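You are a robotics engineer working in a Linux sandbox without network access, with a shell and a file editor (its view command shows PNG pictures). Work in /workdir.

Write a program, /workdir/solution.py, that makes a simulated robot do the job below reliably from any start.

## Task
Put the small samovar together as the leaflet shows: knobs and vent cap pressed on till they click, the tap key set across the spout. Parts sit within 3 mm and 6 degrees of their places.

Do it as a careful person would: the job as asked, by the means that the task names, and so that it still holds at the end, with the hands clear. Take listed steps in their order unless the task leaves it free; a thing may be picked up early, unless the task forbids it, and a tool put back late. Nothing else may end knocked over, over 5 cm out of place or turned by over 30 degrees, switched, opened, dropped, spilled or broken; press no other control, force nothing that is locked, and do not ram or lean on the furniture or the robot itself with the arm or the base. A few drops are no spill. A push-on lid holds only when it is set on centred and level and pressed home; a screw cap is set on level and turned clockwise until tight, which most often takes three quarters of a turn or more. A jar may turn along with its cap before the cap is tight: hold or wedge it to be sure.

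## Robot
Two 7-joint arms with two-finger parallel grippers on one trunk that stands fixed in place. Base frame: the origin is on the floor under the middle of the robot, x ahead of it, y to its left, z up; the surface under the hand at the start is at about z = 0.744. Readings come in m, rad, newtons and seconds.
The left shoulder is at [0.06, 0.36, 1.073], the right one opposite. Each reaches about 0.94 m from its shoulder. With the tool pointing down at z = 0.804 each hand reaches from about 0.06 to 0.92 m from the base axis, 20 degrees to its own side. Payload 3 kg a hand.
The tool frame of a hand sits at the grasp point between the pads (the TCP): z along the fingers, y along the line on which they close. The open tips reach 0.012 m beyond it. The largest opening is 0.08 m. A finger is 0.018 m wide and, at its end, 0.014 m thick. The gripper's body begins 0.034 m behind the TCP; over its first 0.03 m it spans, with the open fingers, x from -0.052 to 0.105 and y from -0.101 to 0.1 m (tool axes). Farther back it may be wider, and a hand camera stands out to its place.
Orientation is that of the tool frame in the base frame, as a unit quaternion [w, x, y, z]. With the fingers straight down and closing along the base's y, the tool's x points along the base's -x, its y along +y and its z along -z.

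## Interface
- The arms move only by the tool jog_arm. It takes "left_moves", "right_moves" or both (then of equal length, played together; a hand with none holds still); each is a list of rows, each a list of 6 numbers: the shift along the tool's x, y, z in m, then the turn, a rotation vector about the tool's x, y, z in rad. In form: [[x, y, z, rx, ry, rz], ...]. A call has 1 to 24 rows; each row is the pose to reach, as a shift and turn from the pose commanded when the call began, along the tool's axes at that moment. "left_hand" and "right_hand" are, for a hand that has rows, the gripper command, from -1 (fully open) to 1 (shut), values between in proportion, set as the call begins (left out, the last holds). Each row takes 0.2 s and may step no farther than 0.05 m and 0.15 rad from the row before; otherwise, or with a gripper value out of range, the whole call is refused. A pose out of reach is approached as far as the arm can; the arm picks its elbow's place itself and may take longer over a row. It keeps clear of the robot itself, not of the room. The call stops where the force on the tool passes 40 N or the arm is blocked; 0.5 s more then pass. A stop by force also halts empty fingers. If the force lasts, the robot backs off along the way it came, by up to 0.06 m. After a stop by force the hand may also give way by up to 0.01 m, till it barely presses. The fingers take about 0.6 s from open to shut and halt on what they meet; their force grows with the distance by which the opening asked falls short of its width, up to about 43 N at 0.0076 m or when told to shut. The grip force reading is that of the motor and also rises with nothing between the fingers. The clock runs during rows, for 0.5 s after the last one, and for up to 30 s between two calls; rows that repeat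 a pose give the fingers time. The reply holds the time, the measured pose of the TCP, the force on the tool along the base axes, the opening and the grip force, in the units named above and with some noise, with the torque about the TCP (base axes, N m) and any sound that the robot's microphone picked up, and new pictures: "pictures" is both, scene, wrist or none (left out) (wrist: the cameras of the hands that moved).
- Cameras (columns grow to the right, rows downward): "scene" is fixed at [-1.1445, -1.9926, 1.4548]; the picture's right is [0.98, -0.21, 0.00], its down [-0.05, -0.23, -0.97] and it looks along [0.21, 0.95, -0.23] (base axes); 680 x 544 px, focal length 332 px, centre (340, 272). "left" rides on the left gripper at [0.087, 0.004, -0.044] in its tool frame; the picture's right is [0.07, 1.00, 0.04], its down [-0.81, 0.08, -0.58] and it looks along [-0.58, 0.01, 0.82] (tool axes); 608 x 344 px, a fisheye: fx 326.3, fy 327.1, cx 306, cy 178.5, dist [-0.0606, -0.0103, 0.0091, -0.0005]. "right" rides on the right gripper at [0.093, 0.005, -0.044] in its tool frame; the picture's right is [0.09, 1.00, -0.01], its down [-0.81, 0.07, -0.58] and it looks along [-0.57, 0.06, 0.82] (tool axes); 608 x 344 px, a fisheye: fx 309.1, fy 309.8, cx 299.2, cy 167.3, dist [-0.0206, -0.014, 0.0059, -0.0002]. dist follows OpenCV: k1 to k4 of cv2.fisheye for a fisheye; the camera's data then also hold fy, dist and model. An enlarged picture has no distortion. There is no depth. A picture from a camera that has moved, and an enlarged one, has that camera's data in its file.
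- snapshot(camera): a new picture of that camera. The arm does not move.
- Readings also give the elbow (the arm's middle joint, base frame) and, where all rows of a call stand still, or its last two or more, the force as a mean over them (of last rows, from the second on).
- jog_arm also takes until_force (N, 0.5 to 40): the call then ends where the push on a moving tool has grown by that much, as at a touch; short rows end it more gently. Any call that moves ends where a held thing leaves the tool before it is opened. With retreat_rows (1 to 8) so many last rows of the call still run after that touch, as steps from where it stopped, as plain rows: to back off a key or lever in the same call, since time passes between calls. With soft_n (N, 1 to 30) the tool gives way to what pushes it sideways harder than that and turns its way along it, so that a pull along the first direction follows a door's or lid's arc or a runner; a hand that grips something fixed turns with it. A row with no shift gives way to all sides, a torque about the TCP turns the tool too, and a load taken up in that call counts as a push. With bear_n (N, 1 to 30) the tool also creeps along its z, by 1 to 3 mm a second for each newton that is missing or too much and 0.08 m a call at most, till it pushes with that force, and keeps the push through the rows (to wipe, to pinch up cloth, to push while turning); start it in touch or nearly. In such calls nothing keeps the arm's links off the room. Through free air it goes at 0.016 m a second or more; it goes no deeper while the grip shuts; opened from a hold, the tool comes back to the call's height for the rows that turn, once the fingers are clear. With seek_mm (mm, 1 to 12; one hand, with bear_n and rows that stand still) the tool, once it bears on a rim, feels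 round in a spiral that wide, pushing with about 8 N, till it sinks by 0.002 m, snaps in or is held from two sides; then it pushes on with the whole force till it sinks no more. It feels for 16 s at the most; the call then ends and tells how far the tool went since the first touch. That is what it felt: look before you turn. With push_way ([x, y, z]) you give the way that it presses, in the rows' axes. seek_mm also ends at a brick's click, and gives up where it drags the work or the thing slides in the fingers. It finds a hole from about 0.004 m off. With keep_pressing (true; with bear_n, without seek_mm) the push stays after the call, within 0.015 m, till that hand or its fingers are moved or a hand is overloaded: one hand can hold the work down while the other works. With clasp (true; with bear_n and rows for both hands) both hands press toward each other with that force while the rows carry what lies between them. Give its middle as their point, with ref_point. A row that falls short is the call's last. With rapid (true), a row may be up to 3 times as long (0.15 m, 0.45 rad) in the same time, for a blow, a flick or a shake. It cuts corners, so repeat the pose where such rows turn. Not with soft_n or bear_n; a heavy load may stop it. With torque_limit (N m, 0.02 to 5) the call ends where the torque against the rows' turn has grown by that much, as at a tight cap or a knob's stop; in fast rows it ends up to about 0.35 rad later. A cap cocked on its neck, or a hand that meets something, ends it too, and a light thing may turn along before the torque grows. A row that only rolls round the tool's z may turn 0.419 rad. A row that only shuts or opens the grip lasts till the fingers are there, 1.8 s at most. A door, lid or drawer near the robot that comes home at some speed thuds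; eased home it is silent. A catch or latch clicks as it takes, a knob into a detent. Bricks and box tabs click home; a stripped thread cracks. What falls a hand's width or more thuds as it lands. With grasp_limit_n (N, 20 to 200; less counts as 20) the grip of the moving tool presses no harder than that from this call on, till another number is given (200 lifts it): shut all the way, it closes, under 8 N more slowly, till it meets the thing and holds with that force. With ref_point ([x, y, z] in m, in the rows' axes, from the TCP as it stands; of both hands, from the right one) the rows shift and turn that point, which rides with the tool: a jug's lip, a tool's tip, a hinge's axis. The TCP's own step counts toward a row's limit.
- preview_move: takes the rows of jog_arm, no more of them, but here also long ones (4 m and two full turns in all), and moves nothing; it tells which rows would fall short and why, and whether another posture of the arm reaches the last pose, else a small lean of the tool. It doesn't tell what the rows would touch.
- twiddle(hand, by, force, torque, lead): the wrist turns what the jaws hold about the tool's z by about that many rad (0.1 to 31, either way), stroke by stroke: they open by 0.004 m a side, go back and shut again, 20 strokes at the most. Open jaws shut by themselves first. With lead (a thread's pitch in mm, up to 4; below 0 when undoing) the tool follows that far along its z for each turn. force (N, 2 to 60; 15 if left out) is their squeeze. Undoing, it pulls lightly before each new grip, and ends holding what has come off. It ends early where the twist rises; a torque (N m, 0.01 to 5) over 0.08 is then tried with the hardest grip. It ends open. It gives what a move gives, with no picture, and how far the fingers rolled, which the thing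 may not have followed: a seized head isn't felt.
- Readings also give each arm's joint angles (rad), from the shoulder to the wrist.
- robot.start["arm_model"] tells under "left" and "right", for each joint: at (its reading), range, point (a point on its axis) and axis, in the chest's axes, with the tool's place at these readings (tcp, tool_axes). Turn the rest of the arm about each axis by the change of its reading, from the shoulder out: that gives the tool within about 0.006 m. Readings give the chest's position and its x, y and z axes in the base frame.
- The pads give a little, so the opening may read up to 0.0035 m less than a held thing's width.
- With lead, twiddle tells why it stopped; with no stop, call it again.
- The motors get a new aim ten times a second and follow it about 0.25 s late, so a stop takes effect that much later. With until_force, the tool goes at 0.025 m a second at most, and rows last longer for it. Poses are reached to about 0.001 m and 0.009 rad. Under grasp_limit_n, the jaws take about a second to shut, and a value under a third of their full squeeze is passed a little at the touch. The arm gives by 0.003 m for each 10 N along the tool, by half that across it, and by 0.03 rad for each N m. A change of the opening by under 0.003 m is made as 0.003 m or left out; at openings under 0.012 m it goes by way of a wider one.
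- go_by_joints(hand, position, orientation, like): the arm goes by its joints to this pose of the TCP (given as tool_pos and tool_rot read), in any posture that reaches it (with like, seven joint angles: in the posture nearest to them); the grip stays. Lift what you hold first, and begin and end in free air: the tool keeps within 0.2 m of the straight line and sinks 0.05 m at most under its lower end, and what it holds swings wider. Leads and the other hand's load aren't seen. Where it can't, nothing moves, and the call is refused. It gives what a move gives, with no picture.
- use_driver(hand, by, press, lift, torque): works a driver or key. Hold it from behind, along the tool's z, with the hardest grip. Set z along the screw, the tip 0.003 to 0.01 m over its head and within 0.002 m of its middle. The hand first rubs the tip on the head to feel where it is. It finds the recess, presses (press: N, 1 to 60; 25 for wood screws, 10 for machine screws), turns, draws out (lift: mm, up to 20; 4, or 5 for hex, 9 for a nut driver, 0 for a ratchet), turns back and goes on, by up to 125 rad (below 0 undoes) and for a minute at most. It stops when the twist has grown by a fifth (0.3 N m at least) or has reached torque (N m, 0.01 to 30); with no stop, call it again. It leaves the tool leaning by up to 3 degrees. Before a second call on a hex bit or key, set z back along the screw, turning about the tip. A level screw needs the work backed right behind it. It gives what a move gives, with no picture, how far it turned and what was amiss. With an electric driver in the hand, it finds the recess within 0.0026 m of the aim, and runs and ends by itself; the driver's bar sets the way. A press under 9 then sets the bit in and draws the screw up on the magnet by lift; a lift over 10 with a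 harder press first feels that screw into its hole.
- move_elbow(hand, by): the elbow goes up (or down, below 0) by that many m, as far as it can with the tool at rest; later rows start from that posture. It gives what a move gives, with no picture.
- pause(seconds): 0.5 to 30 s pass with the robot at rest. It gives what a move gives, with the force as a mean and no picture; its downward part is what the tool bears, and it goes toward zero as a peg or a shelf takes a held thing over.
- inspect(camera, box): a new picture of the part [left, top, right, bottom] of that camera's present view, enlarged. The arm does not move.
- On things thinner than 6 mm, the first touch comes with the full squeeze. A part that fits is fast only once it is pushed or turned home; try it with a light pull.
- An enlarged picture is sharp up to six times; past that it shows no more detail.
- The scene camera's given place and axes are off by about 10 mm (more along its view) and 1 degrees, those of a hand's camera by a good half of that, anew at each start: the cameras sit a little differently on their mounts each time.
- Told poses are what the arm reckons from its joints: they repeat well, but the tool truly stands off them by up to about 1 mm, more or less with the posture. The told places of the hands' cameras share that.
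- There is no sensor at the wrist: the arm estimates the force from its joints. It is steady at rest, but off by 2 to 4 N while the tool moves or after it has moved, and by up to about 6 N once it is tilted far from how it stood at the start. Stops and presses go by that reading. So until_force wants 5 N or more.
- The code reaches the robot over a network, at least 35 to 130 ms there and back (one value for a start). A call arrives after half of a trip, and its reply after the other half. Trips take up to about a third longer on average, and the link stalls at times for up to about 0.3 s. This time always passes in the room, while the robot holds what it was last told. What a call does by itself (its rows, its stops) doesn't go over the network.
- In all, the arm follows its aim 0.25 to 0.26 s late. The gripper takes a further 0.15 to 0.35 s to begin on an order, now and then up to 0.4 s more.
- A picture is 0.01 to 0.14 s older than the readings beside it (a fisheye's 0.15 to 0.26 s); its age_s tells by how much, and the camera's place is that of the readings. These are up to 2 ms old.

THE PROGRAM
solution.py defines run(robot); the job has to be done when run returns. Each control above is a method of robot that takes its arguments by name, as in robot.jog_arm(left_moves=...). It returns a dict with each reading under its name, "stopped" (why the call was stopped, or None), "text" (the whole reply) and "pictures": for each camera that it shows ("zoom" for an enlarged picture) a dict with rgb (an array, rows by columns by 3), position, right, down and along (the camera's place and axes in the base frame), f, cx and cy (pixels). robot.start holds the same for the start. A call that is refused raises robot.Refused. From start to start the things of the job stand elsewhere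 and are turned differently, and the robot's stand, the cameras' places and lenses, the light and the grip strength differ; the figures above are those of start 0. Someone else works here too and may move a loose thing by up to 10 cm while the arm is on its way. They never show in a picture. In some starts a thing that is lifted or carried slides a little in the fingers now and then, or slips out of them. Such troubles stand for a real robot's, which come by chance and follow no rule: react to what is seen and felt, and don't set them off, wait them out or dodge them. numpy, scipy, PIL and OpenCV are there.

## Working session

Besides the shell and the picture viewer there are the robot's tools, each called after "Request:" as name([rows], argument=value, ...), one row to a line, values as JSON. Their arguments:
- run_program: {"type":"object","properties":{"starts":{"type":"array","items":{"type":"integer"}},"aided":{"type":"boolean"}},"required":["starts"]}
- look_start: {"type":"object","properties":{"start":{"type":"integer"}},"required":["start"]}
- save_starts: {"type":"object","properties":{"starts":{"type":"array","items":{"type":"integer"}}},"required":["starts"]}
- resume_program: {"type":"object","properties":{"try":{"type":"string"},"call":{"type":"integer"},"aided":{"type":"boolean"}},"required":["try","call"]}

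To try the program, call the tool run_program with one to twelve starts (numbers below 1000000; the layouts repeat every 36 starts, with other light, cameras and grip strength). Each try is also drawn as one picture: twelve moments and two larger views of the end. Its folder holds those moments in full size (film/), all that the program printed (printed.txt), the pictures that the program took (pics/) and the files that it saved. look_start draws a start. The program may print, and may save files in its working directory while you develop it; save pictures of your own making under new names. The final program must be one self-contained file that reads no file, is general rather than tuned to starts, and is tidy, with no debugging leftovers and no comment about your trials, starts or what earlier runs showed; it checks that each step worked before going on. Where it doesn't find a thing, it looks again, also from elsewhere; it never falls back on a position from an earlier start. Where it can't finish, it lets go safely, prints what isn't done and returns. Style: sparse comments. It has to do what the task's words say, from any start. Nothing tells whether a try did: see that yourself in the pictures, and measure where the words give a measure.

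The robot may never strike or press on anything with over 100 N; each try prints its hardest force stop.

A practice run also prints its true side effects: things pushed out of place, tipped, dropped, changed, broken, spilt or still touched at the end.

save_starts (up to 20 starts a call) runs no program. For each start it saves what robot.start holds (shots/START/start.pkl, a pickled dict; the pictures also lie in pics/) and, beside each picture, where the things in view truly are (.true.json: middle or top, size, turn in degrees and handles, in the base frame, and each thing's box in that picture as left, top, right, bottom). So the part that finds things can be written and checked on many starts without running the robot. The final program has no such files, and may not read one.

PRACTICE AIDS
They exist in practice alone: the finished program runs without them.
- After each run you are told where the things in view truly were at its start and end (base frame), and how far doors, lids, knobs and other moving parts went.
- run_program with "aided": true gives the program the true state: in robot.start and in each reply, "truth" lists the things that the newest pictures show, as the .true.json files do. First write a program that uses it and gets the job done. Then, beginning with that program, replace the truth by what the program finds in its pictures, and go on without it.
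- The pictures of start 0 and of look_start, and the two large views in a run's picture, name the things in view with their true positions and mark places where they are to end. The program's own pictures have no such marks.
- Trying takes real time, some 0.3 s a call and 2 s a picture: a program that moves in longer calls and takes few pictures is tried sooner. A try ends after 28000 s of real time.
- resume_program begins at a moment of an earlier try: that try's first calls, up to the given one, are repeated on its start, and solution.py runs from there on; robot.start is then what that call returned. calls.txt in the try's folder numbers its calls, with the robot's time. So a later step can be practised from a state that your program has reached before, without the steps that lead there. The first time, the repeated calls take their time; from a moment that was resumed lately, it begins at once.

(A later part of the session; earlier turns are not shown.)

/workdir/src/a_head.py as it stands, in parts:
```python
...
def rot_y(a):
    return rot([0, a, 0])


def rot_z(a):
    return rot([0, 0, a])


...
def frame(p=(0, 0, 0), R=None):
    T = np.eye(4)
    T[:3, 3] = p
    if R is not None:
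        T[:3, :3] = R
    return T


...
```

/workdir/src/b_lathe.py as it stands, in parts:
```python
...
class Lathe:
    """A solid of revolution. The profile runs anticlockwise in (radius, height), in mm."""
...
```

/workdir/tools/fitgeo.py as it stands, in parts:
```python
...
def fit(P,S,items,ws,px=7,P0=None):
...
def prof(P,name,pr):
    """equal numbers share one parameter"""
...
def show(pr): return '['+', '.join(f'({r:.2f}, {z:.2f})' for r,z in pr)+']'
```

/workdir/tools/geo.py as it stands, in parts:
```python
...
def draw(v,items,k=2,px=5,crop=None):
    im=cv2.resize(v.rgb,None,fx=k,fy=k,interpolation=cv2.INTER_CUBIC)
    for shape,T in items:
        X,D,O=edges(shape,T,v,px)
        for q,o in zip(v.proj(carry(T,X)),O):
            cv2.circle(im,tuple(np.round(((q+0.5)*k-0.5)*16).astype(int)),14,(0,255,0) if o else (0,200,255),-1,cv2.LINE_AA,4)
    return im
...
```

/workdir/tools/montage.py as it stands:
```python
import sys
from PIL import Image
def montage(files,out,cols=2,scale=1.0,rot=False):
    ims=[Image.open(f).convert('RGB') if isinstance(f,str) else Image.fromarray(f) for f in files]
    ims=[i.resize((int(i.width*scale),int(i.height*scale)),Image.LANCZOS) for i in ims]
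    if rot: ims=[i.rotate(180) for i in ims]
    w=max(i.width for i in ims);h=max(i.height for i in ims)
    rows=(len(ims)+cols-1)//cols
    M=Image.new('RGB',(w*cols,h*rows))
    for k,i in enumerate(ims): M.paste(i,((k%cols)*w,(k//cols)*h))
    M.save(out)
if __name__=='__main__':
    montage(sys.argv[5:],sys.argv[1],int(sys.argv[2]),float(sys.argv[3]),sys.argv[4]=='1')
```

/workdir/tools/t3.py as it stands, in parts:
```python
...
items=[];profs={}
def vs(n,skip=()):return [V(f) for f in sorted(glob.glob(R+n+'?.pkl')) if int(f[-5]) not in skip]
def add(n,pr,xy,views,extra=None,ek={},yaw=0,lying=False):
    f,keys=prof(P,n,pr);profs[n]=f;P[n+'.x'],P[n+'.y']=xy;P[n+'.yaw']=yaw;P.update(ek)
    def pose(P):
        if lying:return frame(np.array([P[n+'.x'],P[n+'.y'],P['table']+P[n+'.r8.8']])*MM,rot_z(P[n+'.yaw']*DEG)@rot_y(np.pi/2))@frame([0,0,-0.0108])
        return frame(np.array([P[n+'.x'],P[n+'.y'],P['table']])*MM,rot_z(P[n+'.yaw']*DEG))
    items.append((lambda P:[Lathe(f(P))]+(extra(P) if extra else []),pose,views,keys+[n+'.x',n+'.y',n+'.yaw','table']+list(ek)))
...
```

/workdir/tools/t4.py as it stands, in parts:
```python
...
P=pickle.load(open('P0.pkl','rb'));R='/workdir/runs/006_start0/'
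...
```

Request:
run_program(starts=[0], aided=true)

```text
start 0: the program ran to its end; ended at 117 s after 102 calls; force stops 0; side effects: none; picture: runs/007_start0/film.png
truly, at the start (base frame, m): trefoil tap key middle [0.796, -0.496, 0.771], turned -53.0 degrees; charcoal basket middle [0.571, -0.002, 0.774], turned -59.0 degrees; samovar lid ring middle [0.765, -0.013, 0.758], turned 3.0 degrees; chimney damper middle [0.543, -0.197, 0.756], turned 40.0 degrees; pierced crown middle [0.612, -0.411, 0.774], turned -124.0 degrees; black lid knob middle [0.547, -0.253, 0.752], turned -168.0 degrees; black lid knob middle [0.789, -0.421, 0.752], turned 161.0 degrees; copper vent cap middle [0.498, -0.344, 0.751], turned 36.0 degrees; samovar body middle [0.732, -0.232, 0.85], turned -115.0 degrees; small samovar leaflet middle [0.997, -0.013, 0.873], turned -96.0 degrees
truly, at the end (base frame, m): trefoil tap key middle [0.796, -0.496, 0.771], turned -53.0 degrees; charcoal basket middle [0.571, -0.002, 0.774], turned -59.0 degrees; samovar lid ring middle [0.765, -0.247, 0.926], turned 4.0 degrees; chimney damper middle [0.543, -0.197, 0.756], turned 40.0 degrees; pierced crown middle [0.612, -0.411, 0.774], turned -124.0 degrees; black lid knob middle [0.547, -0.253, 0.752], turned -168.0 degrees; copper vent cap middle [0.498, -0.344, 0.751], turned 36.0 degrees; samovar body middle [0.733, -0.232, 0.85], turned -115.0 degrees; small samovar leaflet middle [0.997, -0.013, 0.873], turned -96.0 degrees
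.2 r [0.6948, -0.0018, 1.0603] err [-0.4 -0.9  0.3] F [3.1, -0.7, -0.8] w 0.06 0.0 []
 73.8 r [0.765, -0.0132, 1.0596] err [ 0.  -0.2 -0.4] F [3.1, 1.3, -0.2] w 0.06 0.1 []
 76.0 r [0.7649, -0.0134, 0.8137] err [-0.1 -0.4 -0.2] F [2.6, 0.2, -0.3] w 0.06 0.0 []
[{'name': 'samovar lid ring', 'centre': [0.765, -0.013, 0.758], 'size': [0.129, 0.129, 0.028], 'yaw': 3.0, 'tilt': 0, 'foot_top_z': [0.744, 0.772]}]
 77.5 r [0.7646, -0.013, 0.7747] err [-0.4  0.   0.8] F [0.7, -1.8, -1.3] w 0.06 0.1 []
 78.4 r [0.765, -0.0132, 0.7733] err [ 0.  -0.2 -0.6] F [1.8, -0.9, -1.6] w 0.06 0.1 []
grip 80.1 r [0.7651, -0.0128, 0.7732] err None F [2.0, -0.5, -1.2] w 0.0413 43.6 []
 81.8 r [0.7646, -0.0131, 0.8337] err [-0.4 -0.1 -0.2] F [1.3, 0.9, -4.3] w 0.0413 43.4 []
 84.1 r [0.7623, -0.0137, 1.0801] err [-2.3 -0.6  0.1] F [3.1, 0.4, -1.6] w 0.0413 43.0 []
 86.1 r [0.5506, -0.1205, 1.0799] err [ 0.6 -0.5 -0.1] F [1.5, -0.9, -1.9] w 0.0413 43.3 []
 87.0 r [0.5508, -0.1203, 1.0801] err [ 0.8 -0.3  0.1] F [1.8, -1.0, -1.9] w 0.0413 43.3 []
 90.2 l [0.4829, 0.064, 1.0531] err [ 0.1 -0.6  0.2] F [-1.7, -1.5, -0.7] w 0.0799 0.2 []
 92.6 r [0.7648, -0.2475, 1.0696] err [ 0.1 -0.3 -0.4] F [2.4, 1.2, -3.1] w 0.0413 43.5 []
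 93.8 r [0.7641, -0.2479, 0.9979] err [-0.6 -0.7 -1. ] F [3.1, 1.5, -3.2] w 0.0413 42.7 []
 95.0 r [0.7647, -0.247, 0.9996] err [0.  0.2 0.7] F [1.7, 1.4, -3.1] w 0.0413 42.8 []
stopped stopped in row 22 (right hand): the force on the tool changed by as much as was asked; the commanded pose now lies on the row's line, as far along as the tool got
 100.1 r [0.7654, -0.2471, 0.9417] err [0.7 0.1 7.8] F [1.3, 1.3, -3.0] w 0.0413 42.4 ["stopped in row 22 (right hand): the force on the tool changed by as much as was asked; the commanded pose now lies on the row's line, as far along as the tool got"]
grip 101.7 r [0.7655, -0.2469, 0.942] err None F [1.6, 1.4, -0.8] w 0.0494 0.0 []
 103.4 r [0.7642, -0.2474, 1.0037] err [-0.5 -0.2 -0.2] F [2.2, -0.5, -0.1] w 0.0494 0.0 []
[{'name': 'samovar lid ring', 'centre': [0.765, -0.247, 0.926], 'size': [0.129, 0.129, 0.028], 'yaw': 4.0, 'tilt': 0, 'foot_top_z': [0.912, 0.94]}]
 105.2 r [0.6558, -0.2873, 1.0141] err [-0.6 -0.7 -0.9] F [2.1, 1.2, 0.9] w 0.0494 0.1 []
 107.9 r [0.7293, -0.2464, 1.0704] err [0.8 0.8 0.3] F [1.5, 0.4, -0.4] w 0.0494 0.1 []
 111.4 r [0.7549, -0.3058, 1.0615] err [ 0.5 -0.2 -0.3] F [2.6, 0.6, 1.1] w 0.0494 0.0 []
 116.0 r [0.7109, -0.2029, 1.0563] err [-0.  -0.8  0.2] F [2.6, -0.8, 0.9] w 0.0494 0.1 []
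```

```bash
cd /workdir; R=runs/007_start0; cut -c1-130 $R/printed.txt | head -16; python3 tools/montage.py view/m1.png 4 0.7 1 $R/lid\ ring_{held,show,hover,set}.png $R/{lid0,lidb0,top0,topb0}.png
```

```text
 2.5 r [0.5993, -0.3006, 1.0501] err [-0.7 -0.6  0.1] F [3.0, 0.5, 0.3] w 0.0799 0.1 []
[0. 0. 0.] [-0.6  0.3  0.3] [-0.6  0.3  0.2] [0.0, 0.0, 1.0, 0.0] [2.5, 0.6, 0.4]
[0. 0. 0.] [-0.6  0.3  0.2] [-0.6  0.3  0.2] [0.0, 0.0, 1.0, 0.0] [2.7, 0.3, 0.5]
[0.3 0.  0. ] [-0.3  0.3  0.2] [-0.3  0.3  0.2] [0.0, 0.0, 1.0, 0.0] [2.5, 0.6, 0.5]
[0.3 0.  0. ] [0.  0.3 0.2] [0.  0.3 0.2] [0.0, 0.0, 1.0, 0.0] [2.5, 0.6, 0.3]
[0.3 0.  0. ] [0.3 0.3 0.2] [0.3 0.3 0.2] [0.0, 0.0, 1.0, 0.0] [2.5, 0.6, 0.4]
[-0.3  0.   0. ] [0.  0.3 0.2] [0.  0.3 0.2] [0.0, 0.0, 1.0, 0.0] [2.7, 0.5, 0.3]
[-0.3  0.   0. ] [-0.3  0.3  0.2] [-0.3  0.3  0.2] [0.0, 0.0, 1.0, 0.0] [2.4, 0.5, 0.5]
[0. 0. 1.] [-0.1  0.3 -0.3] [-0.1  0.3 -0.2] [0.0, 0.0, 1.0, 0.0] [2.9, 0.1, 0.4]
[0. 0. 1.] [-0.1  0.  -0. ] [-0.1  0.   0.1] [0.0, 0.0, 1.0, 0.0] [2.3, 0.0, 0.8]
[0. 0. 5.] [-0.1  0.  -0.2] [-0.2  0.  -0.1] [0.0, 0.0, 1.0, 0.0] [1.1, -0.7, 2.2]
[0. 0. 5.] [-0.2  0.2 -0. ] [-0.2  0.1  0.1] [-0.001, 0.0, 1.0, 0.0] [2.4, 0.4, 1.7]
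[0. 0. 0.] [-0.2  0.1  0.1] [-0.2  0.1  0.1] [0.0, 0.0, 1.0, 0.0] [2.4, 0.4, 2.0]
[  0.   0. -10.] [-0.3  0.  -0.4] [-0.3  0.  -0.4] [-0.001, 0.0, 1.0, 0.0] [2.0, 2.3, -0.2]
[ 0.  0. 10.] [-0.2  0.  -0.7] [-0.1  0.  -0.5] [-0.001, 0.0, 1.0, 0.0] [2.8, 3.3, 0.8]
 35.1 l [0.4498, 0.2999, 1.099] err [-0.2 -0.1 -1. ] F [-0.7, 0.5, 1.6] w 0.0799 0.0 []
```

View /workdir/view/m1.png

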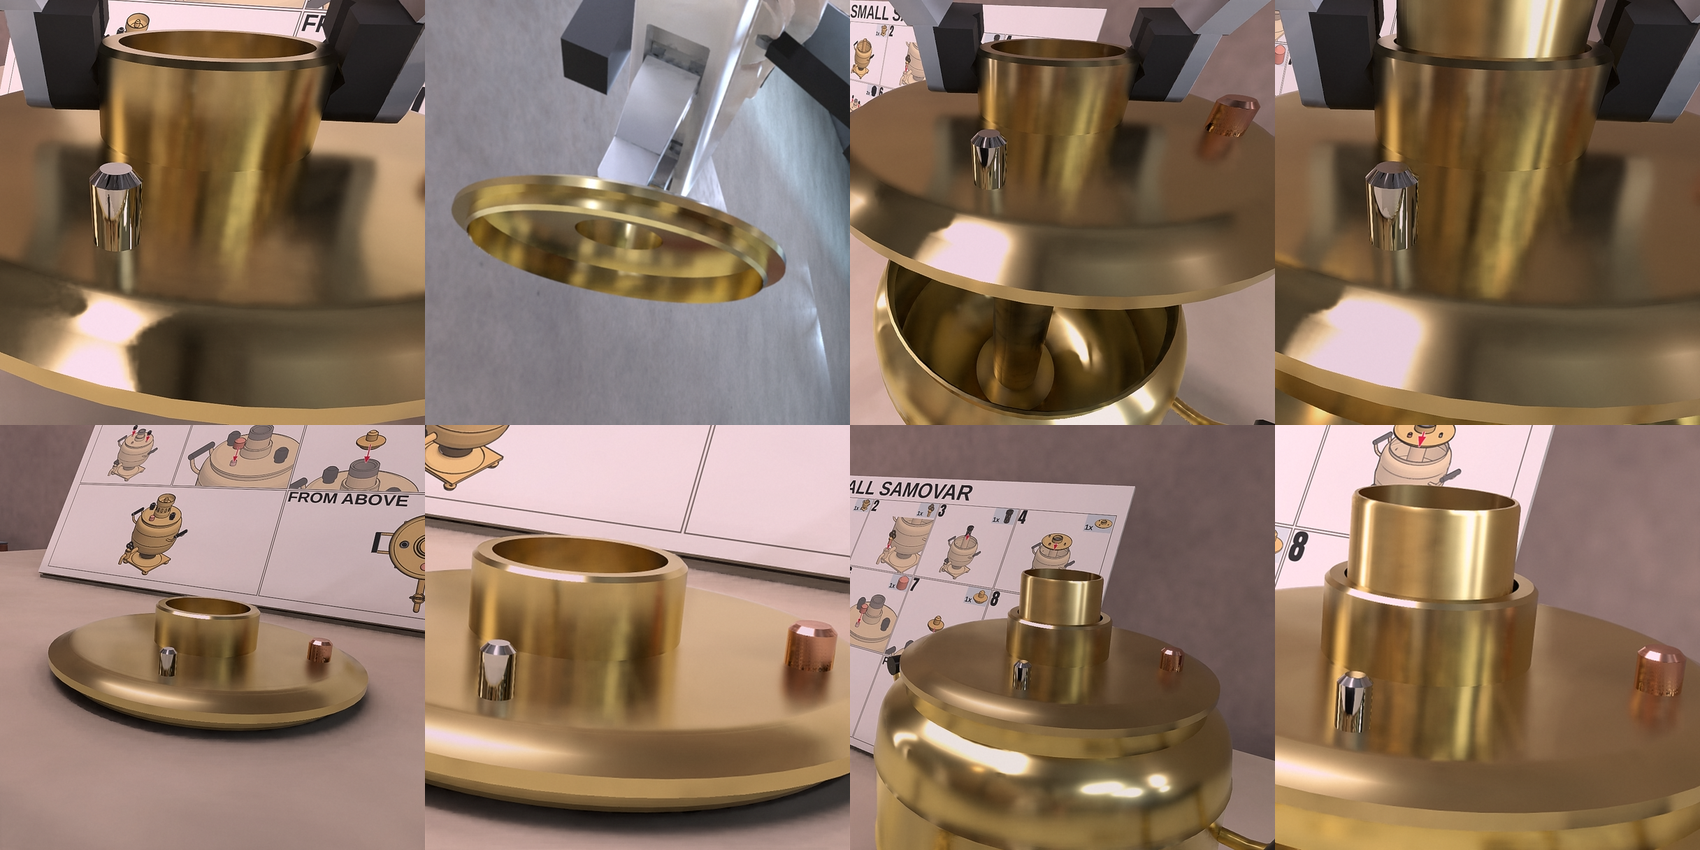

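```bash
cd /workdir/tools; cat > t6.py <<'E'
from t3 import *
from t4 import posefit
P.update(pickle.load(open('P0.pkl','rb')));R7='/workdir/runs/007_start0/';P['rf']=0;S['rf']=0.01
bodyviews=items[-1][2];items.pop();items.pop(2)
add('crown2',[(23.5,0),(25.2,0),(25.2,12.2),(23.8,14.6),(23.8,38),(28.2,44.6),(28.2,60.4),(27.1,60.4),(27.1,45),(22.6,38.3),(22.6,2)],(612,-411),vs('crown'))
ft,kt=prof(P,'tap2',[(0,64.2),(6.5,64.2),(10.25,70),(10.25,92.3),(11.2,95.4),(7.3,95.4),(5.9,94),(5.9,70),(0,70)]);profs['tap2']=ft
add('body2',[(0,49),(32.6,49),(58.6,64),(68.1,76.2),(74,100.8),(74,141.2),(71.4,156.2),(68,162.8),(61.4,168),(62.7,173.8),(61.5,173.8),(60.3,168),(70,150),(70,100),(50,60),(16.5,52),(16.5,212.8),(15.4,212.8),(15.4,60),(0,60)],(764.7,-247.16),
 bodyviews,
 lambda P:[Lathe(ft(P),(P['b.tap'],0,0))]+[rod(P['b.hr'],P['b.hl'],(0,s*P['b.hy'],P['b.hz']),rot_y(np.pi/2)) for s in(1,-1)],
 {k:P[k] for k in kt+['b.tap','b.hr','b.hl','b.hy','b.hz']},155)
fp,kp=prof(P,'pin',[(0,12.6),(2.7,12.6),(2.7,20),(1.6,21.5),(0,21.5)]);fv,kv=prof(P,'vent',[(0,12.6),(4.4,12.6),(4.4,19),(3.2,20.4),(0,20.4)]);profs['pin']=fp;profs['vent']=fv
lv=[V(f) for f in sorted(glob.glob(R7+'lid?.pkl')+glob.glob(R7+'lidb?.pkl'))]
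add('lid',[(18,9),(55,7),(57,0),(58,0),(59.5,2),(59.5,5.8),(64.3,5.8),(64.3,7.8),(55.5,12.6),(20.9,12.6),(20.9,27.2),(19.9,28.2),(17.6,28.2),(17.6,10)],(765,-13),lv,
 lambda P:[Lathe(fp(P),(s*P['l.p'],0,0)) for s in(1,-1)]+[Lathe(fv(P),(0,-P['l.v'],0))],{**{k:P[k] for k in kp+kv},'l.p':44.5,'l.v':44.5},3)
lid=items[-1]
P.update({'t.x':765,'t.y':-247.1,'t.z':911.9,'t.a':4.});
items.append((lid[0],lambda P:frame(np.array([P['t.x'],P['t.y'],P['t.z']])*MM,rot_z(P['t.a']*DEG)),[V(f) for f in sorted(glob.glob(R7+'top*.pkl'))],lid[3]+['t.x','t.y','t.z','t.a']))
S2={**S,**{'rc%d'%i:0.01 for i in range(6)},'table':0.01,'l.p':3,'l.v':3}
for k in kp+kv:S2[k]=0.2
fit(P,S2,items[-2:],[20,20,15,15,12,10,8,6,5,4],px=4)
sd=fit(P,S,items,[3,3,3,2,2,2,1.5,1.5,1.5],px=4)
pickle.dump(P,open('/workdir/tools/P1.pkl','wb'))
for n,f in profs.items():
    if n not in('crown','body','tap'):print(n,show(np.array(f(P))/0.972))
print({k:round(float(P[k])/0.972,2) for k in P if k[:2] in('k.','b.','l.')},P['table'],(P['t.z']-P['table'])/0.972,P['lid.yaw'],P['t.a'],P['t.x'],P['t.y'])
ims=[]
for (b,p,V_,k),js in zip(items[-4:],[[3],[1,6],[2,5,6]]):
    for j in js: ims.append(draw(V_[j],[(b(P),p(P))],1,8))
montage(ims,'../view/m1.png',3,1,True)
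E
python3 t6.py | tail -13
```

```text
1.5 0.721 {'rc0': 0.55, 'rc1': 1.71, 'rc2': 19.71, 'rc3': -3.84, 'rc4': 1.81, 'rc5': -4.07, 'rf': -0.0, 'l.p': 45.9, 'l.v': 45.86}
key [(0.00, 0.00), (4.05, 0.00), (5.50, 1.89), (5.50, 21.98), (8.99, 21.98), (8.99, 25.02), (3.93, 28.10), (0.00, 28.10)]
basket [(0.00, 0.00), (11.57, 0.00), (13.35, 3.07), (13.35, 50.19), (17.02, 50.19), (17.02, 62.29), (13.98, 62.29), (12.26, 60.28), (12.26, 2.08), (0.00, 2.08)]
damper [(0.00, 0.00), (11.32, 0.00), (12.35, 1.37), (12.35, 6.84), (17.03, 6.84), (17.03, 8.90), (6.52, 11.87), (6.52, 21.93), (4.00, 24.98), (0.00, 24.98)]
cap [(0.00, 0.00), (8.49, 0.00), (8.49, 12.05), (5.73, 14.53), (0.00, 15.12)]
knob [(0.00, 8.23), (3.34, 8.23), (3.34, 1.02), (4.36, 0.00), (6.98, 0.00), (6.98, 4.13), (8.91, 6.89), (8.91, 18.26), (5.98, 22.13), (0.00, 22.13)]
crown2 [(23.33, 0.00), (25.88, 0.00), (25.88, 12.96), (24.55, 15.02), (24.55, 38.99), (29.05, 48.01), (29.05, 62.17), (27.99, 62.17), (27.99, 46.30), (23.38, 39.36), (23.38, 2.06)]
tap2 [(0.00, 66.15), (6.14, 66.15), (10.54, 72.11), (10.54, 95.06), (11.52, 98.28), (7.18, 98.28), (6.17, 97.22), (6.17, 72.11), (0.00, 72.11)]
body2 [(0.00, 50.50), (33.30, 50.50), (61.17, 66.57), (70.46, 79.43), (76.19, 104.81), (76.19, 145.44), (73.43, 161.04), (70.64, 166.28), (63.58, 172.43), (64.20, 178.84), (63.18, 178.84), (62.11, 172.43), (72.05, 154.34), (72.05, 102.88), (51.47, 61.65), (17.05, 52.48), (17.05, 219.02), (15.75, 219.02), (15.75, 61.65), (0.00, 61.65)]
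pin [(0.00, 12.74), (2.73, 12.74), (2.73, 20.13), (1.81, 22.18), (0.00, 22.18)]
vent [(0.00, 13.07), (4.48, 13.07), (4.48, 18.98), (3.29, 21.16), (0.00, 21.16)]
lid [(19.13, 11.28), (56.58, 7.20), (58.64, 0.00), (58.66, 0.00), (59.90, 1.46), (59.90, 6.02), (66.23, 6.02), (66.23, 9.08), (57.96, 13.11), (22.09, 13.11), (22.09, 28.15), (21.07, 29.18), (18.02, 29.18), (18.02, 12.05)]
{'k.R': 6.4, 'k.w': 2.48, 'k.a': 7.5, 'k.z': 36.06, 'k.t': 46.05, 'b.tap': 118.45, 'b.hr': 5.33, 'b.hl': 50.19, 'b.hy': 102.37, 'b.hz': 152.67, 'l.p': 47.23, 'l.v': 47.18} 743.9301015678841 172.7483729267717 3.1102459702266336 4.394619086674604 765.8127855244943 -247.13690243623523
```

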